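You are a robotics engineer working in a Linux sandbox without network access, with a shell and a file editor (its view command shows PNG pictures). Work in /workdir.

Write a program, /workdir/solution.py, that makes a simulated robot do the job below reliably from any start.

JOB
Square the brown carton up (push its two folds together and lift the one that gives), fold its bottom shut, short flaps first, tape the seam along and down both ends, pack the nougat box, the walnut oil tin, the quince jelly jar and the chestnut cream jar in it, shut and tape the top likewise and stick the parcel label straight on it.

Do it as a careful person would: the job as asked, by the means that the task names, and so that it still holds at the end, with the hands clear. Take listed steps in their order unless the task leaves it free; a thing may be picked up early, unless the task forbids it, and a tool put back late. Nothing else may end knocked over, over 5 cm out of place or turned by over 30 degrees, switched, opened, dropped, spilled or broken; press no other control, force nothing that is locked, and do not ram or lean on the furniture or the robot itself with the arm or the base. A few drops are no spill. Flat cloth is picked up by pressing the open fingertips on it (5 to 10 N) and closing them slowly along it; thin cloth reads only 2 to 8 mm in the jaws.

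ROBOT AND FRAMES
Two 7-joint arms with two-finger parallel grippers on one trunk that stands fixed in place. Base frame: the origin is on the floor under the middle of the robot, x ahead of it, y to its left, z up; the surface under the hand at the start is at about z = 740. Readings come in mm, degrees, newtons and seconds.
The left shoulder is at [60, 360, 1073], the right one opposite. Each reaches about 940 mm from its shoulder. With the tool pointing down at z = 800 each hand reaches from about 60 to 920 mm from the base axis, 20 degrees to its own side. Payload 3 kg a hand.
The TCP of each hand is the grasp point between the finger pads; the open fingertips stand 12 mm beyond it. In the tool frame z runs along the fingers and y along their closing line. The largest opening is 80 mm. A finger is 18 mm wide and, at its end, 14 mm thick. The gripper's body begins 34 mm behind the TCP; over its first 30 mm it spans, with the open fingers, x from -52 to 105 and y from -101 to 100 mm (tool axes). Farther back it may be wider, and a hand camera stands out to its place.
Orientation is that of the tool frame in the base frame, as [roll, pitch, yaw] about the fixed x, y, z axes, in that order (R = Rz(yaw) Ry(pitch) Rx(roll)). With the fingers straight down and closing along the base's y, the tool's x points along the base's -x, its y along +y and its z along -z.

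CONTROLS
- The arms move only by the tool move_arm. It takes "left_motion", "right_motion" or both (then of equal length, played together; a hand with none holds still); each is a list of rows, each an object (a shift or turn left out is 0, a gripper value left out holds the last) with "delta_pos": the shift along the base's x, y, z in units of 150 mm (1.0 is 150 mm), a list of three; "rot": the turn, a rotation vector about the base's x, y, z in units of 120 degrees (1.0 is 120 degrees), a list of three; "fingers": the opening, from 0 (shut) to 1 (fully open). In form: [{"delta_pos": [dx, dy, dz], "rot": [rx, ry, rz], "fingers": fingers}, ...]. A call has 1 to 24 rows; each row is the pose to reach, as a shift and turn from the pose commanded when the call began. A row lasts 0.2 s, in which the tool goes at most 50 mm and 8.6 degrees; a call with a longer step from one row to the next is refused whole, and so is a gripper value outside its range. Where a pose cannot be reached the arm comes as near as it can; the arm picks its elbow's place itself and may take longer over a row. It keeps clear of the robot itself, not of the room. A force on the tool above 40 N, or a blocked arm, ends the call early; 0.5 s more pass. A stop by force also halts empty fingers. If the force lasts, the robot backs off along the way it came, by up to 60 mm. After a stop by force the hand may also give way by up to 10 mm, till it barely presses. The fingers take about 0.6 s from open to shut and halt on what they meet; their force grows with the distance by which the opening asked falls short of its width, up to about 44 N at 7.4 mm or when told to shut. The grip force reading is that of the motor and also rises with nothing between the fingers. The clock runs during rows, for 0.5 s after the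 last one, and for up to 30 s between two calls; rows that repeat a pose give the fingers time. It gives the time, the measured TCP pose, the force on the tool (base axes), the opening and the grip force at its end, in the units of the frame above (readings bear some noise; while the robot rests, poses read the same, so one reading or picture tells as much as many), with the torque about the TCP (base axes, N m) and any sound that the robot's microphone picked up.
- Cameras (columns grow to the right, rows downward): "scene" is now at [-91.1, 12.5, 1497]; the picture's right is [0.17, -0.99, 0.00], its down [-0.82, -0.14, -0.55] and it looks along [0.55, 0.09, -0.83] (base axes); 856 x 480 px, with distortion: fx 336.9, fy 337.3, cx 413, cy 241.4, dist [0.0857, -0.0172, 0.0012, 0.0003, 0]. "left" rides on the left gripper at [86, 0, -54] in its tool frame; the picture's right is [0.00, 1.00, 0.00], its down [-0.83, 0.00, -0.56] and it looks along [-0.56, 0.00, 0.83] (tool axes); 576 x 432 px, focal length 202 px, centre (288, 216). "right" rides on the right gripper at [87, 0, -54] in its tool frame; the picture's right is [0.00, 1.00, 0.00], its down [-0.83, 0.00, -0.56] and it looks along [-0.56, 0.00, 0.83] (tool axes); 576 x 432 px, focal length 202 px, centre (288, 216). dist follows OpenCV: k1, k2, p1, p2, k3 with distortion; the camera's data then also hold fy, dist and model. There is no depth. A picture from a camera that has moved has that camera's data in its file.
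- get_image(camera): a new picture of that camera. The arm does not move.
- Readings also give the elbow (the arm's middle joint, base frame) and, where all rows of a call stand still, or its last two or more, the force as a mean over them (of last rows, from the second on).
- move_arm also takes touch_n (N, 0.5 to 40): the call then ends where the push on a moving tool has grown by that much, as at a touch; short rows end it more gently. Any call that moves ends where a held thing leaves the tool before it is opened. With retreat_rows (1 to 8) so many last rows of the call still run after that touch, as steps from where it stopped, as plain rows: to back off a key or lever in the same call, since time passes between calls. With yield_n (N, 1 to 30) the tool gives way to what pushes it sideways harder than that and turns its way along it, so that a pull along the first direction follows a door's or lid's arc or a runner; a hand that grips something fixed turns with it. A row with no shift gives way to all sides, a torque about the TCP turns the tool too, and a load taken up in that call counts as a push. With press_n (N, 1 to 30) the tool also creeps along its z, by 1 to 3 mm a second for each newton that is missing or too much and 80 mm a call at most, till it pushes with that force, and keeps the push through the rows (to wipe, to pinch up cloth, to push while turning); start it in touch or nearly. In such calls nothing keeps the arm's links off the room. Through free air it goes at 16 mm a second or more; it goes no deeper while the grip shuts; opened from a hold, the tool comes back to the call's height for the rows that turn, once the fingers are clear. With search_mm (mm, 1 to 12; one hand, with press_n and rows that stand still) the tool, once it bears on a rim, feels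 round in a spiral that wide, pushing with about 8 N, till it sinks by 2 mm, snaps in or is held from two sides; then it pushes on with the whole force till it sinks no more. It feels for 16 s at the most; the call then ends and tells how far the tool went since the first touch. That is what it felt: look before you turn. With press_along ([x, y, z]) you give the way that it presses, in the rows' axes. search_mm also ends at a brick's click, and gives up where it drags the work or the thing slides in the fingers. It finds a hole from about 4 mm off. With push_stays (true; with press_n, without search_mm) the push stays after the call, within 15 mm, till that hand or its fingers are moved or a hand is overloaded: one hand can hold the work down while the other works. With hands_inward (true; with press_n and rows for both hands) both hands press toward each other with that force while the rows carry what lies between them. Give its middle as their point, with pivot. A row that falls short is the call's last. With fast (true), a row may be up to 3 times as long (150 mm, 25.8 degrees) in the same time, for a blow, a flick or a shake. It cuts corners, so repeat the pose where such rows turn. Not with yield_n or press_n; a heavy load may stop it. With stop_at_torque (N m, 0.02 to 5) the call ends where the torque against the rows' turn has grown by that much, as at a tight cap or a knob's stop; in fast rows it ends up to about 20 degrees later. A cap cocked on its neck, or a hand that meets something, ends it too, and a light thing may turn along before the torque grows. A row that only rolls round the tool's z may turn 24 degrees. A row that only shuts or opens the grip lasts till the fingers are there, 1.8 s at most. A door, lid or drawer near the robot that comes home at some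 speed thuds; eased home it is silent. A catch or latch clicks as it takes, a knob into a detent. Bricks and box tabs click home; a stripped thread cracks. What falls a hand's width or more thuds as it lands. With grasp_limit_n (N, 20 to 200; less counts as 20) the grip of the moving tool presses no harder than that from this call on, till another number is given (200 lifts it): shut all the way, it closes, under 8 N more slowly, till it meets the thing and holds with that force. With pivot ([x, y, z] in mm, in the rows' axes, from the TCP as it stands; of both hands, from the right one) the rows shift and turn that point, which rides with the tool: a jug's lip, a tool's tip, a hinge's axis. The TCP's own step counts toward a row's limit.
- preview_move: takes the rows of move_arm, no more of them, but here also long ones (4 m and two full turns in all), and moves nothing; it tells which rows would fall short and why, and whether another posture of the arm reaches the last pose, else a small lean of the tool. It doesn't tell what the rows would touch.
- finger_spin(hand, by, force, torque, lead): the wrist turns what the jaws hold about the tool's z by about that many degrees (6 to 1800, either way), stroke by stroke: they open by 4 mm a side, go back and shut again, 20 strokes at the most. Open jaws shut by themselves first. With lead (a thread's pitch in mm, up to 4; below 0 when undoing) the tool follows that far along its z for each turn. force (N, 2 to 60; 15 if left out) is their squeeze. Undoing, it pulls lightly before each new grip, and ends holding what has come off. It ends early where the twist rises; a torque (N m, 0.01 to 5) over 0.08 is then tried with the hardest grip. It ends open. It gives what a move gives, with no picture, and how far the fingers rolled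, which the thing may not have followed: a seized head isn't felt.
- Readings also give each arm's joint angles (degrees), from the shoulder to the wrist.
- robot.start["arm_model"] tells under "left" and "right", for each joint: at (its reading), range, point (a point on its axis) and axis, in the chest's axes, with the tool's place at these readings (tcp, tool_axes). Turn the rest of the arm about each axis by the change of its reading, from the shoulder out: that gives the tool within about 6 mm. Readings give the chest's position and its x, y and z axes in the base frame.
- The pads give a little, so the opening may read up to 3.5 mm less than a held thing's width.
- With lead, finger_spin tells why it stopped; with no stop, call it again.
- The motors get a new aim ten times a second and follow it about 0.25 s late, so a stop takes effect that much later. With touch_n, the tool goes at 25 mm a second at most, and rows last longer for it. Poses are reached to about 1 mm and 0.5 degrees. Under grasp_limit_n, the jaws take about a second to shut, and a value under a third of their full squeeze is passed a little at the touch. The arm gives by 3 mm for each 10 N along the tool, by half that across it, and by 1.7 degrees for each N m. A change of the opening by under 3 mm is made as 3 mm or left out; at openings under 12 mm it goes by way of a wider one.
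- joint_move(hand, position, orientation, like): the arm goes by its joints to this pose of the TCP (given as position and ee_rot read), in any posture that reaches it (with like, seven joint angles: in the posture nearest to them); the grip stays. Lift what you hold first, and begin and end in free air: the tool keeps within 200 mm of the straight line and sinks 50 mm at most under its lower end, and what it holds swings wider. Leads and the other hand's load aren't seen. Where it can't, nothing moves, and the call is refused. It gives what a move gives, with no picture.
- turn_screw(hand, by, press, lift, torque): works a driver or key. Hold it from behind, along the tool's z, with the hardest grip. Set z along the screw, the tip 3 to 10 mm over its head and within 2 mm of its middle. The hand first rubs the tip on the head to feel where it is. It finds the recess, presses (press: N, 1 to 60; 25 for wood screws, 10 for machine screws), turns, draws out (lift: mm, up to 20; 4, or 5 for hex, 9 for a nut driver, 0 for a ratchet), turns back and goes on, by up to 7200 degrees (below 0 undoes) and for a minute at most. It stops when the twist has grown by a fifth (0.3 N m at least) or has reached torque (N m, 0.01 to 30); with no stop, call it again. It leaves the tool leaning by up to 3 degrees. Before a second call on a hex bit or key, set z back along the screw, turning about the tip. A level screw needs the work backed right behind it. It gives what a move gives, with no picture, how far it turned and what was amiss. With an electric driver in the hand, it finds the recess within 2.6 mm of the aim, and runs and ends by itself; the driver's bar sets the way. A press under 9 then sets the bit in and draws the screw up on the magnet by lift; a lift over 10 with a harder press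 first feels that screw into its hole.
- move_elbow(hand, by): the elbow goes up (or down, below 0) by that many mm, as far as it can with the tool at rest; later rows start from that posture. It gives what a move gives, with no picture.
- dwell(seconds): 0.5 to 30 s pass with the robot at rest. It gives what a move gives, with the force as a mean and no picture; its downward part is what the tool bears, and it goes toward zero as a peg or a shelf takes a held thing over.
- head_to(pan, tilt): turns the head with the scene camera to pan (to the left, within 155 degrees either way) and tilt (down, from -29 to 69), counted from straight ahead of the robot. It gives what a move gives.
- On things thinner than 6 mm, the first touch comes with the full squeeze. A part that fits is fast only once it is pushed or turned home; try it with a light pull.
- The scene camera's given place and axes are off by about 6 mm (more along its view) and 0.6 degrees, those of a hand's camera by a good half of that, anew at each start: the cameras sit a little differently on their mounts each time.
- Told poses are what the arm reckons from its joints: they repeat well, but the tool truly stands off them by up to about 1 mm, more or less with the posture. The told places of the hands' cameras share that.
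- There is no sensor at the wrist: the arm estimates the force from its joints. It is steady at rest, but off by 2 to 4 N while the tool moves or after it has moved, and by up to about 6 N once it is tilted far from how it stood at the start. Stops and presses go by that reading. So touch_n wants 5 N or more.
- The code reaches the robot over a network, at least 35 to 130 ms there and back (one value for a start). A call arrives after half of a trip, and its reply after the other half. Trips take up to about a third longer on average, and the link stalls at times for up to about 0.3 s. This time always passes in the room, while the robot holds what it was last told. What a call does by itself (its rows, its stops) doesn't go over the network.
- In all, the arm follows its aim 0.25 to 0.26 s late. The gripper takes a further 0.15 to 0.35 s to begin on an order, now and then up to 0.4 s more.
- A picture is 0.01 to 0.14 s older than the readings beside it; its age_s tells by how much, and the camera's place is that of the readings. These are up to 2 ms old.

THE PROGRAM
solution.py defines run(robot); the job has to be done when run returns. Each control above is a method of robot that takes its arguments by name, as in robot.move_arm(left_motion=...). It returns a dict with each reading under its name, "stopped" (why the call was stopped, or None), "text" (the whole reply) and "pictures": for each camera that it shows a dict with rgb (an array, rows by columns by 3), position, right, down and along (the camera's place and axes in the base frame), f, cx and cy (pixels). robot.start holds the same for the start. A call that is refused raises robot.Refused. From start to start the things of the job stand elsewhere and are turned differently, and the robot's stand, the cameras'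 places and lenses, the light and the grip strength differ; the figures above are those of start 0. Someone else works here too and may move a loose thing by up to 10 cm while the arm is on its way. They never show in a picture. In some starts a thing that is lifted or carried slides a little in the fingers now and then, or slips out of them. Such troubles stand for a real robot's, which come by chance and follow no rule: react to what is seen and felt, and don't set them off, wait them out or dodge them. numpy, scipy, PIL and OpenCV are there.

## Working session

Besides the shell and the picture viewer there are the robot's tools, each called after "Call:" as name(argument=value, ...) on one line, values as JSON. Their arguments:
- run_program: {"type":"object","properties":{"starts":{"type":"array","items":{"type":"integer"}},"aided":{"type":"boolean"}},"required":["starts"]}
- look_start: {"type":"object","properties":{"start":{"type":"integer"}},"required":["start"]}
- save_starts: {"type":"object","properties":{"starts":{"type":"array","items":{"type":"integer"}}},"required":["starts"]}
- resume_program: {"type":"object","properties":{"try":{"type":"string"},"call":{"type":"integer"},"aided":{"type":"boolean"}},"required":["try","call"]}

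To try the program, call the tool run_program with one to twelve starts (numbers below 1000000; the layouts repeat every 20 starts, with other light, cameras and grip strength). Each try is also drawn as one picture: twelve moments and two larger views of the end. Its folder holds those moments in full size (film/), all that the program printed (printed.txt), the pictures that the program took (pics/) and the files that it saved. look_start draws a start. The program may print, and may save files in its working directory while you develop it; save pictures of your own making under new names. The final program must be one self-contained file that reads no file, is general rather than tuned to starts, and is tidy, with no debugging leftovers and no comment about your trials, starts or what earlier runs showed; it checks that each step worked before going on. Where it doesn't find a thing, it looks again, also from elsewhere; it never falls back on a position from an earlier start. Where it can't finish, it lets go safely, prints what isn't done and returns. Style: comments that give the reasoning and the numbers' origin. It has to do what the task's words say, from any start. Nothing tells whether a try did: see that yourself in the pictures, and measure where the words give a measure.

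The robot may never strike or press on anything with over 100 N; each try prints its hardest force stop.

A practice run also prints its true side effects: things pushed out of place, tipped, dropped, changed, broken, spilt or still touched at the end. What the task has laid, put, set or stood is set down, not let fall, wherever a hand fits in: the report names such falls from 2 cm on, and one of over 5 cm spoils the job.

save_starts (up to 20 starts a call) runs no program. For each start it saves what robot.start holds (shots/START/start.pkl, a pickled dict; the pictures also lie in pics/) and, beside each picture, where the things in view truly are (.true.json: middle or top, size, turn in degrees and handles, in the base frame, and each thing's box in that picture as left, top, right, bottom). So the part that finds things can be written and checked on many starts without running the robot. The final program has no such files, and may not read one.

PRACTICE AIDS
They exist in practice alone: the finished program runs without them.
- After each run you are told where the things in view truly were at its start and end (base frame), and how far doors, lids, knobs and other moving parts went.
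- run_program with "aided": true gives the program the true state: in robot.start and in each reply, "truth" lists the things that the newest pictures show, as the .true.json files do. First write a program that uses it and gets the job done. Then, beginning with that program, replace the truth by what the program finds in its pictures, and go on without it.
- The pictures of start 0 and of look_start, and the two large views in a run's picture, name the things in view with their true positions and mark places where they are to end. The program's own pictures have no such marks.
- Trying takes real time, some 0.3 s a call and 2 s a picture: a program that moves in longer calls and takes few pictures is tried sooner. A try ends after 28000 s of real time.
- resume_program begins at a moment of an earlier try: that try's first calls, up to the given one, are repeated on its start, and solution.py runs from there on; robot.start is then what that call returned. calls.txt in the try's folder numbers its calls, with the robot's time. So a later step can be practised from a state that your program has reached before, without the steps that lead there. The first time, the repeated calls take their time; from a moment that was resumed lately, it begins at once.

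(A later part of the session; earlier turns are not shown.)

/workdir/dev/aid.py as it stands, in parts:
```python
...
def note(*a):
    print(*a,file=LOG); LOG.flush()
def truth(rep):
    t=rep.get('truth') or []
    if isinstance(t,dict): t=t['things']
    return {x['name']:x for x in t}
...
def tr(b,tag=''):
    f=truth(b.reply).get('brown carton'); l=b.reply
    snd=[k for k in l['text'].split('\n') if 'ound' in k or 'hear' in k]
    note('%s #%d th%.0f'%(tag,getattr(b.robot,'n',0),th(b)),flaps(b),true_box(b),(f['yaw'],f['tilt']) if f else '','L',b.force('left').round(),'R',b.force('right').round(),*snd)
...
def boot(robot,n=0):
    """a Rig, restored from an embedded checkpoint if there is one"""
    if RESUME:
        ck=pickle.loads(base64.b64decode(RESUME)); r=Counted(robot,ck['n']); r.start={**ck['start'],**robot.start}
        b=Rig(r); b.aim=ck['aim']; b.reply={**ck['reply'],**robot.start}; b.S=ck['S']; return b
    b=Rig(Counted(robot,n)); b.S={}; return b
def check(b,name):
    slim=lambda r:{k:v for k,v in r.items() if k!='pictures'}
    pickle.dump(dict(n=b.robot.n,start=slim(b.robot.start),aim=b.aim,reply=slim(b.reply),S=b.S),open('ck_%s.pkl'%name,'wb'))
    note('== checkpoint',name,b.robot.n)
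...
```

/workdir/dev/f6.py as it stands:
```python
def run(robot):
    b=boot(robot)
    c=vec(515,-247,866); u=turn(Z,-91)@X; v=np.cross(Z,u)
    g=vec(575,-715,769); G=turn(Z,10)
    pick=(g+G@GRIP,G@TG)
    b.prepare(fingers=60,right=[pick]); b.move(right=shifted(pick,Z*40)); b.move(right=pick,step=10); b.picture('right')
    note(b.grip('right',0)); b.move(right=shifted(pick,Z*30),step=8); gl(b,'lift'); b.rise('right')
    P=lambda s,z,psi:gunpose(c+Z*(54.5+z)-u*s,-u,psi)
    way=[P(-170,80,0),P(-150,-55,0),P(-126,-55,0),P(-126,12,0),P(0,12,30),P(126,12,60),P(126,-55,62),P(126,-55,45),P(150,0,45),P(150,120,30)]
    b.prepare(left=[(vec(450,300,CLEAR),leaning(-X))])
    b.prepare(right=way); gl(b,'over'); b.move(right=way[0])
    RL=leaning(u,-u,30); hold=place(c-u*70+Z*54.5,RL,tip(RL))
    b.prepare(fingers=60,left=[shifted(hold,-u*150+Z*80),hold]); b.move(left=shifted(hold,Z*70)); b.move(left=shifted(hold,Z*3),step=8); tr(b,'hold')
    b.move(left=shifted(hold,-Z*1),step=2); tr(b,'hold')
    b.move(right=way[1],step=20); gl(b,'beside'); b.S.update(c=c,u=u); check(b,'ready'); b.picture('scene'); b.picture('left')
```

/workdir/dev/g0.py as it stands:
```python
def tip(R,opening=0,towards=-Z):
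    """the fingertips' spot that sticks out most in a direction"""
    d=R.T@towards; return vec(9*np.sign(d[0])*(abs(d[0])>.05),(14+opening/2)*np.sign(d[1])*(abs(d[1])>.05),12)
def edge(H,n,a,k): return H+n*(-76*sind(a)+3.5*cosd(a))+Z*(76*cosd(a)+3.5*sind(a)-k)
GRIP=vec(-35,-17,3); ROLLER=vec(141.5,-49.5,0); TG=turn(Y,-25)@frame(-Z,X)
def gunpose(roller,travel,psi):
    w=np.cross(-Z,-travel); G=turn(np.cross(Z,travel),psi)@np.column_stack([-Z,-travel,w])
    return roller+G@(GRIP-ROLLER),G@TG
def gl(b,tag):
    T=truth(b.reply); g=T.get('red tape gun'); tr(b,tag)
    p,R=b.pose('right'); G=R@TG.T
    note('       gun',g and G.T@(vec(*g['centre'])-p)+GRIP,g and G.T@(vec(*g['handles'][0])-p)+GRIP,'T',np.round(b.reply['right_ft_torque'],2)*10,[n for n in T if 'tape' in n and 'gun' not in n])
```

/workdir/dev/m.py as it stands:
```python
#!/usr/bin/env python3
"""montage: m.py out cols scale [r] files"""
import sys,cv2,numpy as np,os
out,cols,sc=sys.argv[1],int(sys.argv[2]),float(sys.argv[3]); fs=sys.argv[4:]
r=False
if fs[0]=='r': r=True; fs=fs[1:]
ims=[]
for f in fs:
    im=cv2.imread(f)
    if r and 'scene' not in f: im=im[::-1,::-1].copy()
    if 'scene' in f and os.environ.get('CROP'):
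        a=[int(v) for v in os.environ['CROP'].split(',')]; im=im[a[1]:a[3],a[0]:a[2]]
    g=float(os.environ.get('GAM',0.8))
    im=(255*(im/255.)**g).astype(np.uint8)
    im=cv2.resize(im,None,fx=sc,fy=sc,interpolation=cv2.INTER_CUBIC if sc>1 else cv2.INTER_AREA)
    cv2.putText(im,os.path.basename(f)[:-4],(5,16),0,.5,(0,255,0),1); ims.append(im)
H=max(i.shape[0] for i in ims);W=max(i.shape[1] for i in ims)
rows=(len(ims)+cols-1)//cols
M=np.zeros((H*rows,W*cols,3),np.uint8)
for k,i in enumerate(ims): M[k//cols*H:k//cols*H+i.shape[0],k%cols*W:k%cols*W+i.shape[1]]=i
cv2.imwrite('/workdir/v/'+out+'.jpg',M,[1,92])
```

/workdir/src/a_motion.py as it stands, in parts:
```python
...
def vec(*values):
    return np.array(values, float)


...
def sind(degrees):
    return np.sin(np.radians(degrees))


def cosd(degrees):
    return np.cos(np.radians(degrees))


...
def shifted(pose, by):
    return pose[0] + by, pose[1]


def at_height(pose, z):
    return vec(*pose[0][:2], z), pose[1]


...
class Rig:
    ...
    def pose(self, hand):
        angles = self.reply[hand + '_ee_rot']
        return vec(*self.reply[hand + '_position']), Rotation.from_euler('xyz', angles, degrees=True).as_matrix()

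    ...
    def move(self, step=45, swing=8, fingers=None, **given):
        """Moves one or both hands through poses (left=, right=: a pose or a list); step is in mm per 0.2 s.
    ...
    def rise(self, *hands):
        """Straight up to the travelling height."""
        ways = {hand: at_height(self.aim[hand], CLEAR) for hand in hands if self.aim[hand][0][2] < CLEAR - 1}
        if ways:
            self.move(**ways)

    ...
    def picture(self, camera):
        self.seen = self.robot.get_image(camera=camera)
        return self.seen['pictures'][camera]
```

Call:
resume_program(try="044_start6", call=133, aided=true)

```text
start 6: the program ran to its end; ended at 309 s after 20 calls; force stops 0; side effects: pc carton back bottom is still touched; pc carton front bottom is still touched; pc gun is still touched; picture: runs/045_start6/film.png
truly, at the start (base frame, mm): brown carton middle [485.0, -125.0, 742.0], turned -90.0 degrees; nougat box middle [549.0, 222.0, 757.0], turned -14.0 degrees; brown carton inside top [440.0, -125.0, 818.0], turned -90.0 degrees; walnut oil tin middle [487.0, 105.0, 773.0], turned -118.0 degrees; quince jelly jar middle [373.0, 29.0, 771.0], turned -16.0 degrees; chestnut cream jar middle [436.0, 193.0, 771.0], turned 61.0 degrees; parcel label middle [593.0, 110.0, 815.0], turned -90.0 degrees; brown carton back top flap middle [574.0, -275.0, 751.0], turned to 0.0 degrees (shut 90.0, open 0.0); brown carton back wall middle [485.0, -275.0, 751.0], turned to 178.0 degrees (shut 90.0, open 0.0); label feeder middle [631.0, 110.0, 777.0], turned -90.0 degrees; leaflet middle [834.0, -200.0, 873.0], turned -90.0 degrees; brown carton front top flap middle [574.0, -125.0, 742.0], turned to 0.0 degrees (shut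 90.0, open 0.0); brown carton left top flap middle [570.0, -90.0, 748.0], turned to 0.0 degrees (shut 90.0, open 0.0); brown carton back bottom flap middle [396.0, -275.0, 751.0], turned to 0.0 degrees (shut 90.0, open 0.0); brown carton left wall middle [485.0, -90.0, 748.0], turned to 2.0 degrees (shut 90.0, open 0.0); red tape gun middle [514.0, -526.0, 769.0], turned 10.0 degrees
truly, at the end (base frame, mm): brown carton middle [439.0, -245.0, 866.0], turned -91.0 degrees; nougat box middle [549.0, 222.0, 757.0], turned -14.0 degrees; brown carton inside top [515.0, -247.0, 911.0], turned -91.0 degrees; walnut oil tin middle [487.0, 105.0, 773.0], turned -118.0 degrees; quince jelly jar middle [373.0, 29.0, 771.0], turned -16.0 degrees; chestnut cream jar middle [436.0, 193.0, 771.0], turned 61.0 degrees; parcel label middle [593.0, 110.0, 815.0], turned -90.0 degrees; brown carton left bottom flap middle [517.0, -173.0, 914.0], turned to 89.2 degrees (shut 90.0, open 0.0); red tape gun middle [514.0, -447.0, 1007.0], turned 1.0 degrees; brown carton front bottom flap middle [477.0, -246.0, 922.0], turned to 83.1 degrees (shut 90.0, open 0.0); brown carton back bottom flap middle [554.0, -248.0, 922.0], turned to 83.0 degrees (shut 90.0, open 0.0); brown carton left wall middle [518.0, -135.0, 866.0], turned to 89.9 degrees (shut 90.0, open 0.0); brown carton back wall middle [592.0, -249.0, 866.0], turned to 90.1 degrees (shut 90.0, open 0.0); brown carton right bottom flap middle [514.0, -321.0, 914.0], turned to 89.2 degrees (shut 90.0, open 0.0); brown carton left top flap middle [518.0, -135.0, 782.0], turned to -0.0 degrees (shut 90.0, open 0.0); brown carton right wall middle [513.0, -359.0, 866.0], turned to 89.9 degrees (shut 90.0, open 0.0)
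truly, parts that move: brown carton back top flap turns from 90 (shut) to 0 (open) degrees: 0 at the start, 0 to 8.2 on the way, 1.1 at the end; brown carton back wall turns from 90 (shut) to 0 (open) degrees: 178 at the start, 90.1 to 178 on the way, 90.1 at the end; brown carton front top flap turns from 90 (shut) to 0 (open) degrees: 0 at the start, -0.2 to 0.6 on the way, 0.3 at the end; brown carton left top flap turns from 90 (shut) to 0 (open) degrees: 0 at the start, 0 to 0 on the way, -0 at the end; brown carton back bottom flap turns from 90 (shut) to 0 (open) degrees: 0 at the start, -1.1 to 87.8 on the way, 83 at the end; brown carton left wall turns from 90 (shut) to 0 (open) degrees: 2 at the start, 2 to 89.9 on the way, 89.9 at the end; brown carton front bottom flap turns from 90 (shut) to 0 (open) degrees: 45.5 at the start, 44.8 to 83.1 on the way, 83.1 at the end; brown carton left bottom flap turns from 90 (shut) to 0 (open) degrees: 86.7 at the start, 86.4 to 89.5 on the way, 89.2 at the end
```

```bash
cd /workdir && dev/lg2 | grep -v ^swing; R=$(ls -d runs/* | tail -1); python3 dev/m.py a 2 0.8 $(ls $R/pics/*.png | tail -2)
```

```text
runs/045_start6
plan right -2 [-44.   2.   2. 113.  25.  52. 115.]
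22.1
lift #140 th90 l86 f45 b44 / l-0 r0 [ 515. -247.  866.] (-91.0, 90) L [ 0.  1. -2.] R [-0.  1. -4.]
       gun [0.6 0.4 0.1] [-92.9 -17.8  -0.2] T [-2.   2.1  0.4] []
plan left 24 [  5. -29.   3. 139.   2.  70.   7.]
plan right 21 [  41.  -60.  -59.  153. -105.   20.   61.]
over #144 th90 l86 r86 f45 b44 / r0 [ 515. -247.  866.] (-91.0, 90) L [ 1.  0. -1.] R [-1.  0. -4.]
       gun [ 0.   0.2 -2.5] [-92.9 -17.2   4.4] T [-0.2 -1.6  1.8] []
plan left 13 [ 32.  -1.   3. 117.  32.  51. 106.]
hold #149 th90 l89 r89 f78 b78 / l-0 r0 f1 [ 515. -247.  866.] (-91.0, 90) L [-1.  3. 10.] R [-0.  1. -3.]
hold #150 th90 l89 r89 f82 b82 / l-0 r0 f1 [ 515. -247.  866.] (-91.0, 90) L [ 0.  2. 12.] R [-0.  1. -3.]
beside #151 th90 l89 r89 f83 b83 / l-0 r0 f0 [ 515.5 -247.   866. ] (-91.0, 90) L [ 0.  2. 12.] R [-1.  1. -2.]
       gun [ 0.4 -0.2 -2.8] [-93.6 -17.4   3.5] T [0.3 0.1 0.3] []
== checkpoint ready 151
153 309.3 s get_image
```

View /workdir/v/a.jpg

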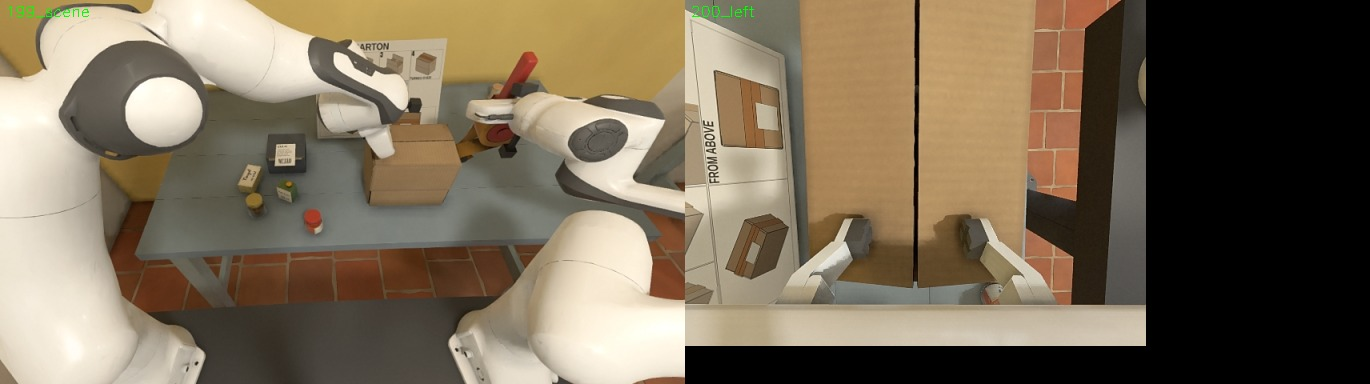

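```bash
cd /workdir && cat > dev/f7.py <<'EOF'
def run(robot):
    b=boot(robot)
    c,u=b.S['c'],b.S['u']; v=np.cross(Z,u)
    P=lambda s,z,psi:gunpose(c+Z*(54.5+z)-u*s-v*12,-u,psi)
    b.move(left=shifted(b.aim['left'],-Z*4),step=2); tr(b,'hold')
    b.move(right=P(-135,-55,0)); b.picture('right')
    b.move(right=P(-118,-55,0),step=2,touch_n=5); gl(b,'touch')
    s=-(b.aim['right'][0]-P(0,-55,0)[0])@u; note('s',s)
    b.move(right=P(s+2,-55,0)); gl(b,'press')
    for z in (-35,-15,0):
        b.move(right=P(s+2,z,0),step=4); gl(b,'z%d'%z); note('      ',b.reply['text'].split('\n')[0][:150])
    b.picture('right')
    r=-(s+2)-113.5
    b.move(right=[P(-113.5-r*cosd(a),r*sind(a),0) for a in (30,60,90)],step=3); gl(b,'corner')
    for x in (-100,-80,-60):
        b.move(right=P(x,10,0),step=4); gl(b,'x%d'%x)
    check(b,'ontop'); b.picture('right'); b.picture('scene'); b.picture('left')
EOF
dev/rs 45 ready src/a_motion.py dev/aid.py dev/g0.py dev/f7.py
```

```text
045_start6 call 151
```

Call:
resume_program(try="045_start6", call=151, aided=true)

```text
start 6: the program ran to its end; ended at 322 s after 16 calls; force stops 0; side effects: pc carton back bottom is still touched; pc carton front bottom is still touched; picture: runs/046_start6/film.png
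truly, at the start (base frame, mm): brown carton middle [485.0, -125.0, 742.0], turned -90.0 degrees; nougat box middle [549.0, 222.0, 757.0], turned -14.0 degrees; brown carton inside top [440.0, -125.0, 818.0], turned -90.0 degrees; walnut oil tin middle [487.0, 105.0, 773.0], turned -118.0 degrees; quince jelly jar middle [373.0, 29.0, 771.0], turned -16.0 degrees; chestnut cream jar middle [436.0, 193.0, 771.0], turned 61.0 degrees; parcel label middle [593.0, 110.0, 815.0], turned -90.0 degrees; brown carton back top flap middle [574.0, -275.0, 751.0], turned to 0.0 degrees (shut 90.0, open 0.0); brown carton back wall middle [485.0, -275.0, 751.0], turned to 178.0 degrees (shut 90.0, open 0.0); label feeder middle [631.0, 110.0, 777.0], turned -90.0 degrees; leaflet middle [834.0, -200.0, 873.0], turned -90.0 degrees; brown carton front top flap middle [574.0, -125.0, 742.0], turned to 0.0 degrees (shut 90.0, open 0.0); brown carton left top flap middle [570.0, -90.0, 748.0], turned to 0.0 degrees (shut 90.0, open 0.0); brown carton back bottom flap middle [396.0, -275.0, 751.0], turned to 0.0 degrees (shut 90.0, open 0.0); brown carton left wall middle [485.0, -90.0, 748.0], turned to 2.0 degrees (shut 90.0, open 0.0); red tape gun middle [514.0, -526.0, 769.0], turned 10.0 degrees
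truly, at the end (base frame, mm): brown carton middle [437.0, -245.0, 866.0], turned -91.0 degrees; nougat box middle [549.0, 222.0, 757.0], turned -14.0 degrees; brown carton inside top [514.0, -247.0, 911.0], turned -91.0 degrees; walnut oil tin middle [487.0, 105.0, 773.0], turned -118.0 degrees; quince jelly jar middle [373.0, 29.0, 771.0], turned -16.0 degrees; chestnut cream jar middle [436.0, 193.0, 771.0], turned 61.0 degrees; parcel label middle [593.0, 110.0, 815.0], turned -90.0 degrees; brown carton left bottom flap middle [516.0, -173.0, 913.0], turned to 89.6 degrees (shut 90.0, open 0.0); brown carton back bottom flap middle [553.0, -248.0, 919.0], turned to 87.9 degrees (shut 90.0, open 0.0); brown carton front bottom flap middle [475.0, -246.0, 918.0], turned to 88.2 degrees (shut 90.0, open 0.0); brown carton left wall middle [517.0, -135.0, 866.0], turned to 89.9 degrees (shut 90.0, open 0.0); brown carton back wall middle [591.0, -249.0, 866.0], turned to 90.1 degrees (shut 90.0, open 0.0); brown carton right bottom flap middle [512.0, -321.0, 914.0], turned to 89.6 degrees (shut 90.0, open 0.0); brown carton left top flap middle [517.0, -135.0, 782.0], turned to -0.0 degrees (shut 90.0, open 0.0); brown carton front top flap middle [438.0, -245.0, 778.0], turned to 1.0 degrees (shut 90.0, open 0.0); brown carton right wall middle [511.0, -359.0, 866.0], turned to 89.9 degrees (shut 90.0, open 0.0)
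truly, parts that move: brown carton back top flap turns from 90 (shut) to 0 (open) degrees: 0 at the start, 0 to 1.1 on the way, 0.9 at the end; brown carton back wall turns from 90 (shut) to 0 (open) degrees: 178 at the start, 90.1 to 178 on the way, 90.1 at the end; brown carton front top flap turns from 90 (shut) to 0 (open) degrees: 0 at the start, 0 to 1 on the way, 1 at the end; brown carton left top flap turns from 90 (shut) to 0 (open) degrees: 0 at the start, 0 to 0 on the way, -0 at the end; brown carton back bottom flap turns from 90 (shut) to 0 (open) degrees: 0 at the start, 0 to 87.9 on the way, 87.9 at the end; brown carton left wall turns from 90 (shut) to 0 (open) degrees: 2 at the start, 2 to 89.9 on the way, 89.9 at the end; brown carton front bottom flap turns from 90 (shut) to 0 (open) degrees: 44.8 at the start, 44.8 to 88.2 on the way, 88.2 at the end; brown carton right bottom flap turns from 90 (shut) to 0 (open) degrees: 86.4 at the start, 86.4 to 89.6 on the way, 89.6 at the end
```

```bash
cd /workdir && dev/lg2 | grep -v ^swing; R=$(ls -d runs/* | tail -1); python3 dev/m.py a 2 0.8 $(ls $R/pics/*.png | tail -4)
```

```text
runs/046_start6
hold #152 th90 l90 r90 f87 b87 / l-0 f1 b1 [ 514.5 -247.   866. ] (-91.0, 90) L [ 1.  2. 11.] R [-1.  0.  2.]
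touch #155 th90 l90 r90 f88 b88 / l-0 f1 [ 514. -247.  866.] (-91.0, 90) L [-0.  2. 10.] R [-2. -0.  3.]
       gun None None T [0.7 0.7 1.6] []
s -118.00000000000001
press #156 th90 l90 r90 f88 b88 / l-0 f1 [ 514. -247.  866.] (-91.0, 90) L [-0.  2. 10.] R [-2.  0.  3.]
       gun None None T [0.1 0.6 0.9] []
z-35 #157 th90 l90 r90 f88 b88 / l-0 f1 [ 514. -247.  866.] (-91.0, 90) L [0. 1. 9.] R [-1. -0. -0.]
       gun None None T [ 0.6 -0.8  0.7] []
       t: 312.8
z-15 #158 th90 l90 r90 f88 b88 / l-0 f1 [ 514. -247.  866.] (-91.0, 90) L [-0.  2. 10.] R [-1.  0.  0.]
       gun None None T [ 0.  -1.1  1.3] []
       t: 314.4
z0 #159 th90 l90 r90 f88 b88 / l-0 f1 [ 514. -247.  866.] (-91.0, 90) L [-0.  1. 10.] R [-1.  0.  1.]
       gun None None T [-1.7  0.1  0.6] []
       t: 315.8
corner #161 th90 l90 r90 f88 b88 / l-0 f1 [ 514. -247.  866.] (-91.0, 90) L [-0.  2. 10.] R [-1. -0.  2.]
       gun None None T [ 0.5 -1.2  0.3] []
x-100 #162 th90 l90 r90 f88 b88 / l-0 f1 [ 514. -247.  866.] (-91.0, 90) L [0. 1. 9.] R [-1.  0.  2.]
       gun None None T [ 0.3 -0.2  0.1] []
x-80 #163 th90 l90 r90 f88 b88 / l-0 f1 [ 514. -247.  866.] (-91.0, 90) L [-0.  1.  9.] R [-2. -0.  3.]
       gun None None T [ 0.5 -0.4  1. ] []
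x-60 #164 th90 l90 r90 f88 b88 / l-0 f1 [ 514. -247.  866.] (-91.0, 90) L [-0.  2.  9.] R [-1.  2.  2.]
       gun None None T [-2.3 -1.   0.9] []
== checkpoint ontop 164
167 322.2 s get_image
```

View /workdir/v/a.jpg

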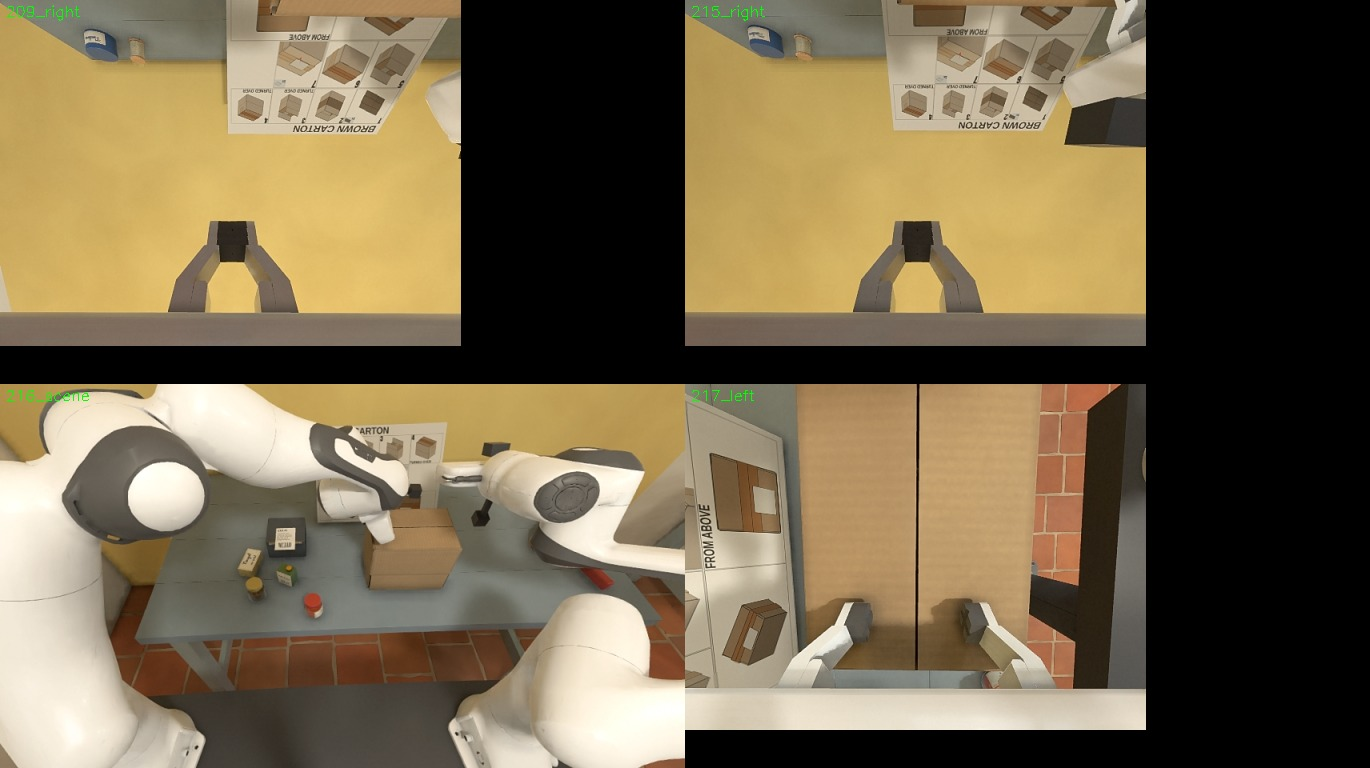

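```bash
cd /workdir && ls runs/046_start6/film; sed -n '134,153p' runs/046_start6/calls.txt | tr '\n' ';'; echo; sed -n '134,153p' runs/045_start6/calls.txt | tr '\n' ';'; python3 dev/m.py a 3 0.6 $(ls runs/046_start6/film/* | sed -n '1,6p')
```

```text
00_272s.png
01_272s.png
02_287s.png
03_287s.png
04_303s.png
05_303s.png
06_320s.png
07_320s.png
08_322s.png
09_322s.png
10_322s.png
11_322s.png
134 276.9 s joint_move;135 278.3 s move_arm;136 280.5 s move_arm;137 281.9 s move_arm;138 282.0 s get_image;139 283.6 s move_arm;140 285.0 s move_arm;141 286.3 s move_arm;142 287.3 s move_arm;143 289.3 s joint_move;144 293.6 s joint_move;145 294.4 s move_arm;146 297.6 s joint_move;147 299.0 s move_arm;148 300.6 s move_arm;149 303.0 s move_arm;150 304.0 s move_arm;151 306.1 s move_arm;152 307.1 s move_arm;153 307.9 s move_arm;
134 276.9 s joint_move;135 278.3 s move_arm;136 280.5 s move_arm;137 281.9 s move_arm;138 282.0 s get_image;139 283.6 s move_arm;140 285.0 s move_arm;141 288.0 s move_arm;142 289.0 s move_arm;143 290.8 s joint_move;144 295.2 s joint_move;145 296.7 s move_arm;146 299.9 s joint_move;147 301.3 s move_arm;148 303.6 s move_arm;149 306.1 s move_arm;150 307.1 s move_arm;151 309.0 s move_arm;152 309.1 s get_image;153 309.3 s get_image;
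```

View /workdir/v/a.jpg

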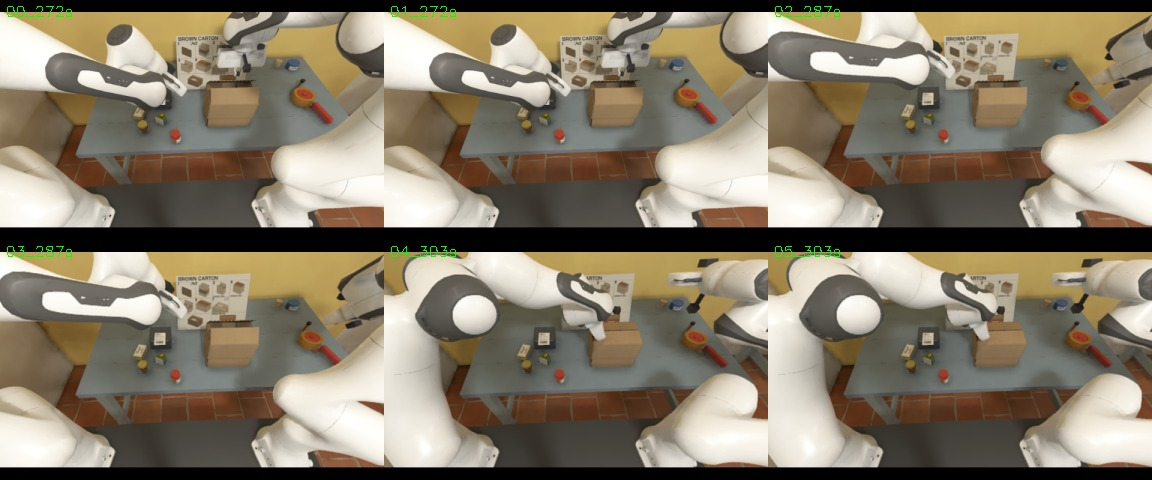

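```bash
cd /workdir && python3 - <<'EOF'
s=open('dev/f6.py').read()
s=s.replace("b.rise('right')\n","b.move(right=at_height(pick,1000),step=20); gl(b,'risen'); b.rise('right')\n")
s=s.replace("; b.picture('scene'); b.picture('left')","")
t=open('dev/f7.py').read()
t=t[t.index("    P=lambda"):].replace("-v*12","+v*off")
s+="    p,R=b.pose('right'); G=R@TG.T; g=truth(b.reply)['red tape gun']; w0,w1=[(G.T@(vec(*x)-p)+GRIP)[2] for x in(g['centre'],g['handles'][0])]; off=w0+(w0-w1)*141.5/93; note('off',off)\n"+t
open('dev/f8.py','w').write(s)
EOF
dev/rs 44 four src/a_motion.py dev/aid.py dev/g0.py dev/f8.py
```

```text
044_start6 call 133
```

Call:
resume_program(try="044_start6", call=133, aided=true)

```text
start 6: the program ran to its end; ended at 324 s after 35 calls; force stops 0; side effects: pc carton back bottom is still touched; pc carton front bottom is still touched; pc gun is still touched; picture: runs/047_start6/film.png
truly, at the start (base frame, mm): brown carton middle [485.0, -125.0, 742.0], turned -90.0 degrees; nougat box middle [549.0, 222.0, 757.0], turned -14.0 degrees; brown carton inside top [440.0, -125.0, 818.0], turned -90.0 degrees; walnut oil tin middle [487.0, 105.0, 773.0], turned -118.0 degrees; quince jelly jar middle [373.0, 29.0, 771.0], turned -16.0 degrees; chestnut cream jar middle [436.0, 193.0, 771.0], turned 61.0 degrees; parcel label middle [593.0, 110.0, 815.0], turned -90.0 degrees; brown carton back top flap middle [574.0, -275.0, 751.0], turned to 0.0 degrees (shut 90.0, open 0.0); brown carton back wall middle [485.0, -275.0, 751.0], turned to 178.0 degrees (shut 90.0, open 0.0); label feeder middle [631.0, 110.0, 777.0], turned -90.0 degrees; leaflet middle [834.0, -200.0, 873.0], turned -90.0 degrees; brown carton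 front top flap middle [574.0, -125.0, 742.0], turned to 0.0 degrees (shut 90.0, open 0.0); brown carton left top flap middle [570.0, -90.0, 748.0], turned to 0.0 degrees (shut 90.0, open 0.0); brown carton back bottom flap middle [396.0, -275.0, 751.0], turned to 0.0 degrees (shut 90.0, open 0.0); brown carton left wall middle [485.0, -90.0, 748.0], turned to 2.0 degrees (shut 90.0, open 0.0); red tape gun middle [514.0, -526.0, 769.0], turned 10.0 degrees
truly, at the end (base frame, mm): brown carton middle [438.0, -245.0, 866.0], turned -91.0 degrees; nougat box middle [549.0, 222.0, 757.0], turned -14.0 degrees; brown carton inside top [515.0, -247.0, 911.0], turned -91.0 degrees; walnut oil tin middle [487.0, 105.0, 773.0], turned -118.0 degrees; quince jelly jar middle [373.0, 29.0, 771.0], turned -16.0 degrees; chestnut cream jar middle [436.0, 193.0, 771.0], turned 61.0 degrees; parcel label middle [593.0, 110.0, 815.0], turned -90.0 degrees; brown carton left bottom flap middle [516.0, -173.0, 913.0], turned to 89.7 degrees (shut 90.0, open 0.0); red tape gun middle [502.0, -369.0, 1078.0], turned -78.0 degrees; brown carton front bottom flap middle [476.0, -246.0, 917.0], turned to 90.0 degrees (shut 90.0, open 0.0); brown carton back bottom flap middle [553.0, -248.0, 917.0], turned to 90.0 degrees (shut 90.0, open 0.0); brown carton left wall middle [517.0, -135.0, 866.0], turned to 89.9 degrees (shut 90.0, open 0.0); brown carton back wall middle [591.0, -249.0, 866.0], turned to 90.1 degrees (shut 90.0, open 0.0); brown carton right bottom flap middle [513.0, -320.0, 913.0], turned to 89.7 degrees (shut 90.0, open 0.0); brown carton left top flap middle [517.0, -135.0, 782.0], turned to -0.0 degrees (shut 90.0, open 0.0); brown carton front top flap middle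 [438.0, -245.0, 778.0], turned to 0.8 degrees (shut 90.0, open 0.0)
truly, parts that move: brown carton back top flap turns from 90 (shut) to 0 (open) degrees: 0 at the start, 0 to 1.1 on the way, 1.1 at the end; brown carton back wall turns from 90 (shut) to 0 (open) degrees: 178 at the start, 90.1 to 178 on the way, 90.1 at the end; brown carton front top flap turns from 90 (shut) to 0 (open) degrees: 0 at the start, 0 to 0.8 on the way, 0.8 at the end; brown carton left top flap turns from 90 (shut) to 0 (open) degrees: 0 at the start, 0 to 0 on the way, -0 at the end; brown carton back bottom flap turns from 90 (shut) to 0 (open) degrees: 0 at the start, 0 to 90 on the way, 90 at the end; brown carton left wall turns from 90 (shut) to 0 (open) degrees: 2 at the start, 2 to 89.9 on the way, 89.9 at the end; brown carton front bottom flap turns from 90 (shut) to 0 (open) degrees: 44.8 at the start, 44.8 to 90 on the way, 90 at the end; brown carton right bottom flap turns from 90 (shut) to 0 (open) degrees: 86.4 at the start, 86.4 to 89.7 on the way, 89.7 at the end
```

```bash
cd /workdir && dev/lg2 | grep -v -e ^swing -e ^plan; R=$(ls -d runs/* | tail -1); python3 dev/m.py a 2 0.8 $(ls $R/pics/*.png | tail -4)
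```

```text
runs/047_start6
22.1
lift #140 th90 l86 r86 f45 b44 / l-0 [ 515. -247.  866.] (-91.0, 90) L [ 0.  1. -1.] R [-0.  2. -4.]
       gun [ 0.4 -0.1 -0.1] [-93.  -17.2  -0.4] T [-2.3  2.3 -1.1] []
risen #141 th90 l86 r86 f45 b44 / l-0 f0 [ 515. -247.  866.] (-91.0, 90) L [2. 2. 0.] R [-1.  0. -3.]
       gun [ 0.3 -0.5 -0.4] [-93.1 -17.5   0.2] T [-1.6  2.4  1.1] []
over #145 th90 l86 r86 f45 b44 /  [ 515. -247.  866.] (-91.0, 90) L [ 2.  1. -3.] R [-2.  1. -3.]
       gun [-0.   0.  -3.2] [-92.9 -16.7   3.7] T [ 0.7 -1.   0.7] []
hold #150 th90 l89 r89 f78 b78 / l-0 f0 [ 515. -247.  866.] (-91.0, 90) L [-1.  1.  9.] R [-1.  2. -4.]
hold #151 th90 l89 r89 f83 b82 / l-0 f0 [ 515. -247.  866.] (-91.0, 90) L [ 2.  3. 10.] R [-1.  2. -4.]
beside #152 th90 l89 r89 f83 b83 / l-0 f0 [ 515. -247.  866.] (-91.0, 90) L [3. 2. 9.] R [-1. -0. -4.]
       gun [ 0.2  0.4 -3.4] [-92.8 -17.3   3.9] T [ 0.6 -1.4  1.3] []
== checkpoint ready 152
off -14.510266916311775
hold #153 th90 l90 r90 f87 b87 / l-0 f0 [ 515. -247.  866.] (-91.0, 90) L [ 0.  3. 11.] R [-0.  0. -4.]
touch #156 th90 l90 r90 f88 b88 / l-0 f0 [ 515.5 -247.   866. ] (-91.0, 90) L [-0.  3. 10.] R [-2. -4. -4.]
       gun [-0.2  0.3 -3.4] [-92.7 -18.    4. ] T [-6.6 -1.  -0.3] []
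s -118.00000000000001
press #157 th90 l90 r90 f88 b88 / l-0 f0 [ 515.5 -247.   866. ] (-91.0, 90) L [-0.  3. 10.] R [-1. -5. -3.]
       gun [ 0.   0.8 -2.9] [-92.5 -17.5   3.4] T [-7.1 -1.1  0.1] []
z-35 #158 th90 l90 r90 f88 b88 / l-0 f0 [ 515. -247.  866.] (-91.0, 90) L [ 0.  3. 10.] R [-2. -4. -3.] heard: rip
       gun [-0.2  1.  -2.9] [-92.8 -18.3   3.5] T [-6.3  0.3 -0.4] []
       t: 315.0
z-15 #159 th90 l90 r90 f88 b88 / l-0 f0 [ 515. -247.  866.] (-91.0, 90) L [1. 3. 9.] R [-1. -6. -3.]
       gun [-0.1  1.4 -3.8] [-92.5 -18.4   3.7] T [-4.2 -0.1  2. ] []
       t: 316.6
z0 #160 th90 l90 r90 f88 b88 / l-0 f0 [ 515. -247.  866.] (-91.0, 90) L [ 2.  3. 10.] R [-2. -2. -3.] heard: rip
       gun [-0.4  1.6 -2.9] [-92.8 -18.6   3.4] T [-5.1 -2.2  1. ] []
       t: 318.0
corner #162 th90 l90 r90 f88 b88 / l-0 f0 [ 515. -247.  866.] (-91.0, 90) L [ 2.  3. 10.] R [-2. -2. -1.] heard: rip
       gun [-0.2  1.8 -2.7] [-92.5 -18.5   3.7] T [-4.8 -2.4  0.9] []
x-100 #163 th90 l90 r90 f88 b88 / l-0 f0 [ 515. -247.  866.] (-91.0, 90) L [ 1.  3. 10.] R [-1. -5.  0.]
       gun [-0.9  2.5 -3.2] [-92.6 -19.7   3.1] T [-8.5 -0.2  0.5] []
x-80 #164 th90 l90 r90 f89 b89 / l-0 f0 [ 515. -247.  866.] (-91.0, 90) L [1. 3. 9.] R [-1. -6.  3.]
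       gun [-1.   5.1 -3. ] [-91.1 -25.6   3.2] T [-10.5  -1.6   0.8] []
x-60 #165 th90 l90 r90 f90 b90 / l-0 f1 [ 514.5 -247.   866. ] (-91.0, 90) L [1. 4. 8.] R [-1. -7.  5.]
       gun [-2.   8.7 -3.7] [-88.8 -30.5   2.2] T [-11.8  -4.3   0. ] []
== checkpoint ontop 165
168 324.4 s get_image
```

View /workdir/v/a.jpg

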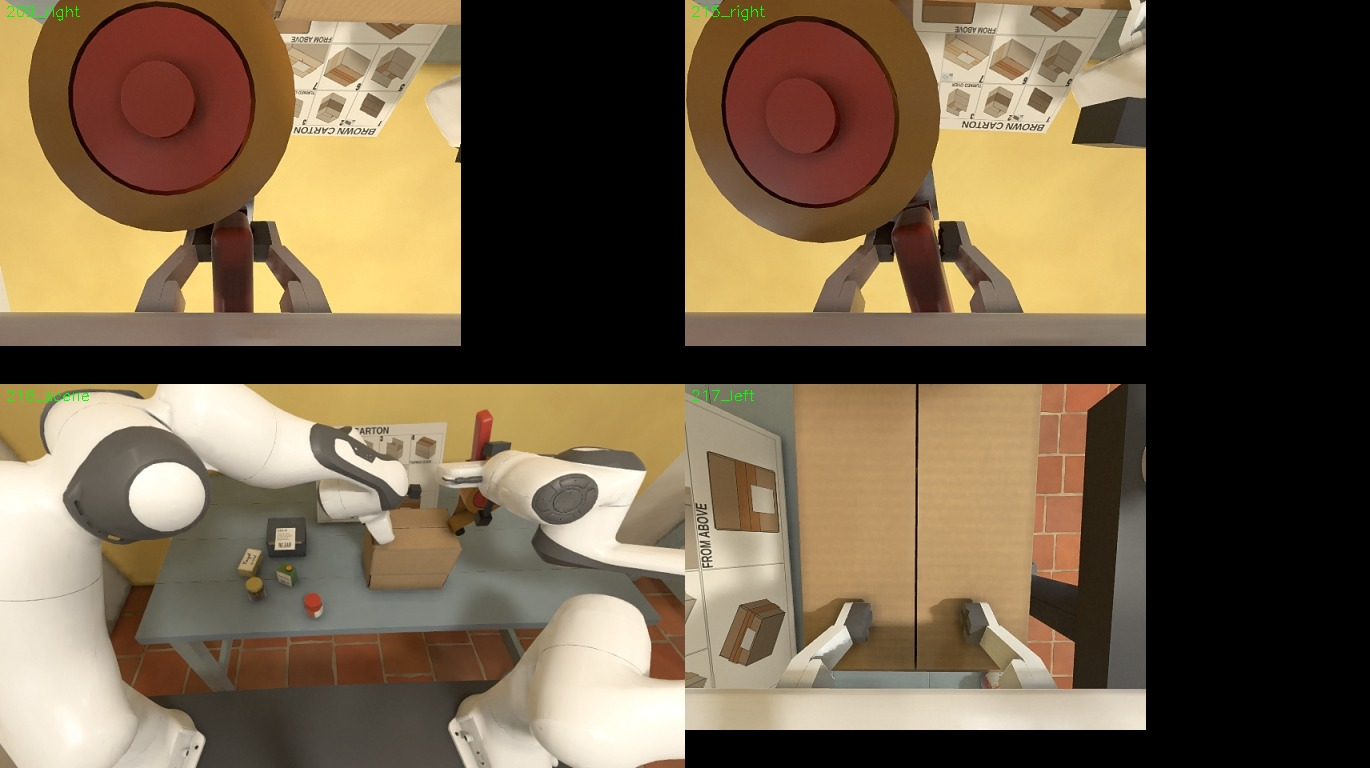

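```bash
cd /workdir; ls dev src runs
```

```text
dev:
aid.py
arm.py
dry.py
e1.py
e10.py
e10b.py
e11.py
e12.py
e13.py
e14.py
e15.py
e16.py
e17.py
e18.py
e1b.py
e2.py
e3.py
e4.py
e5.py
e6.py
e7.py
e8.py
e9.py
f1.py
f2.py
f3.py
f4.py
f5.py
f6.py
f7.py
f8.py
g0.py
geo.py
k1.py
kin.py
lay.py
lg
lg2
lib0.py
m.py
mk
rs

runs:
002_start1
003_start0
004_start12
005_start12
006_start6
007_start6
008_start6
009_start6
010_start6
011_start6
012_start6
013_start6
014_start12
015_start6
016_start6
017_start6
018_start6
019_start6
020_start6
021_start6
022_start6
023_start6
024_start6
025_start6
026_start6
027_start6
028_start6
029_start6
030_start6
031_start6
032_start6
033_start6
034_start6
035_start6
036_start6
037_start6
038_start6
039_start6
040_start6
041_start6
042_start6
043_start6
044_start6
045_start6
046_start6
047_start6

src:
a_motion.py
```

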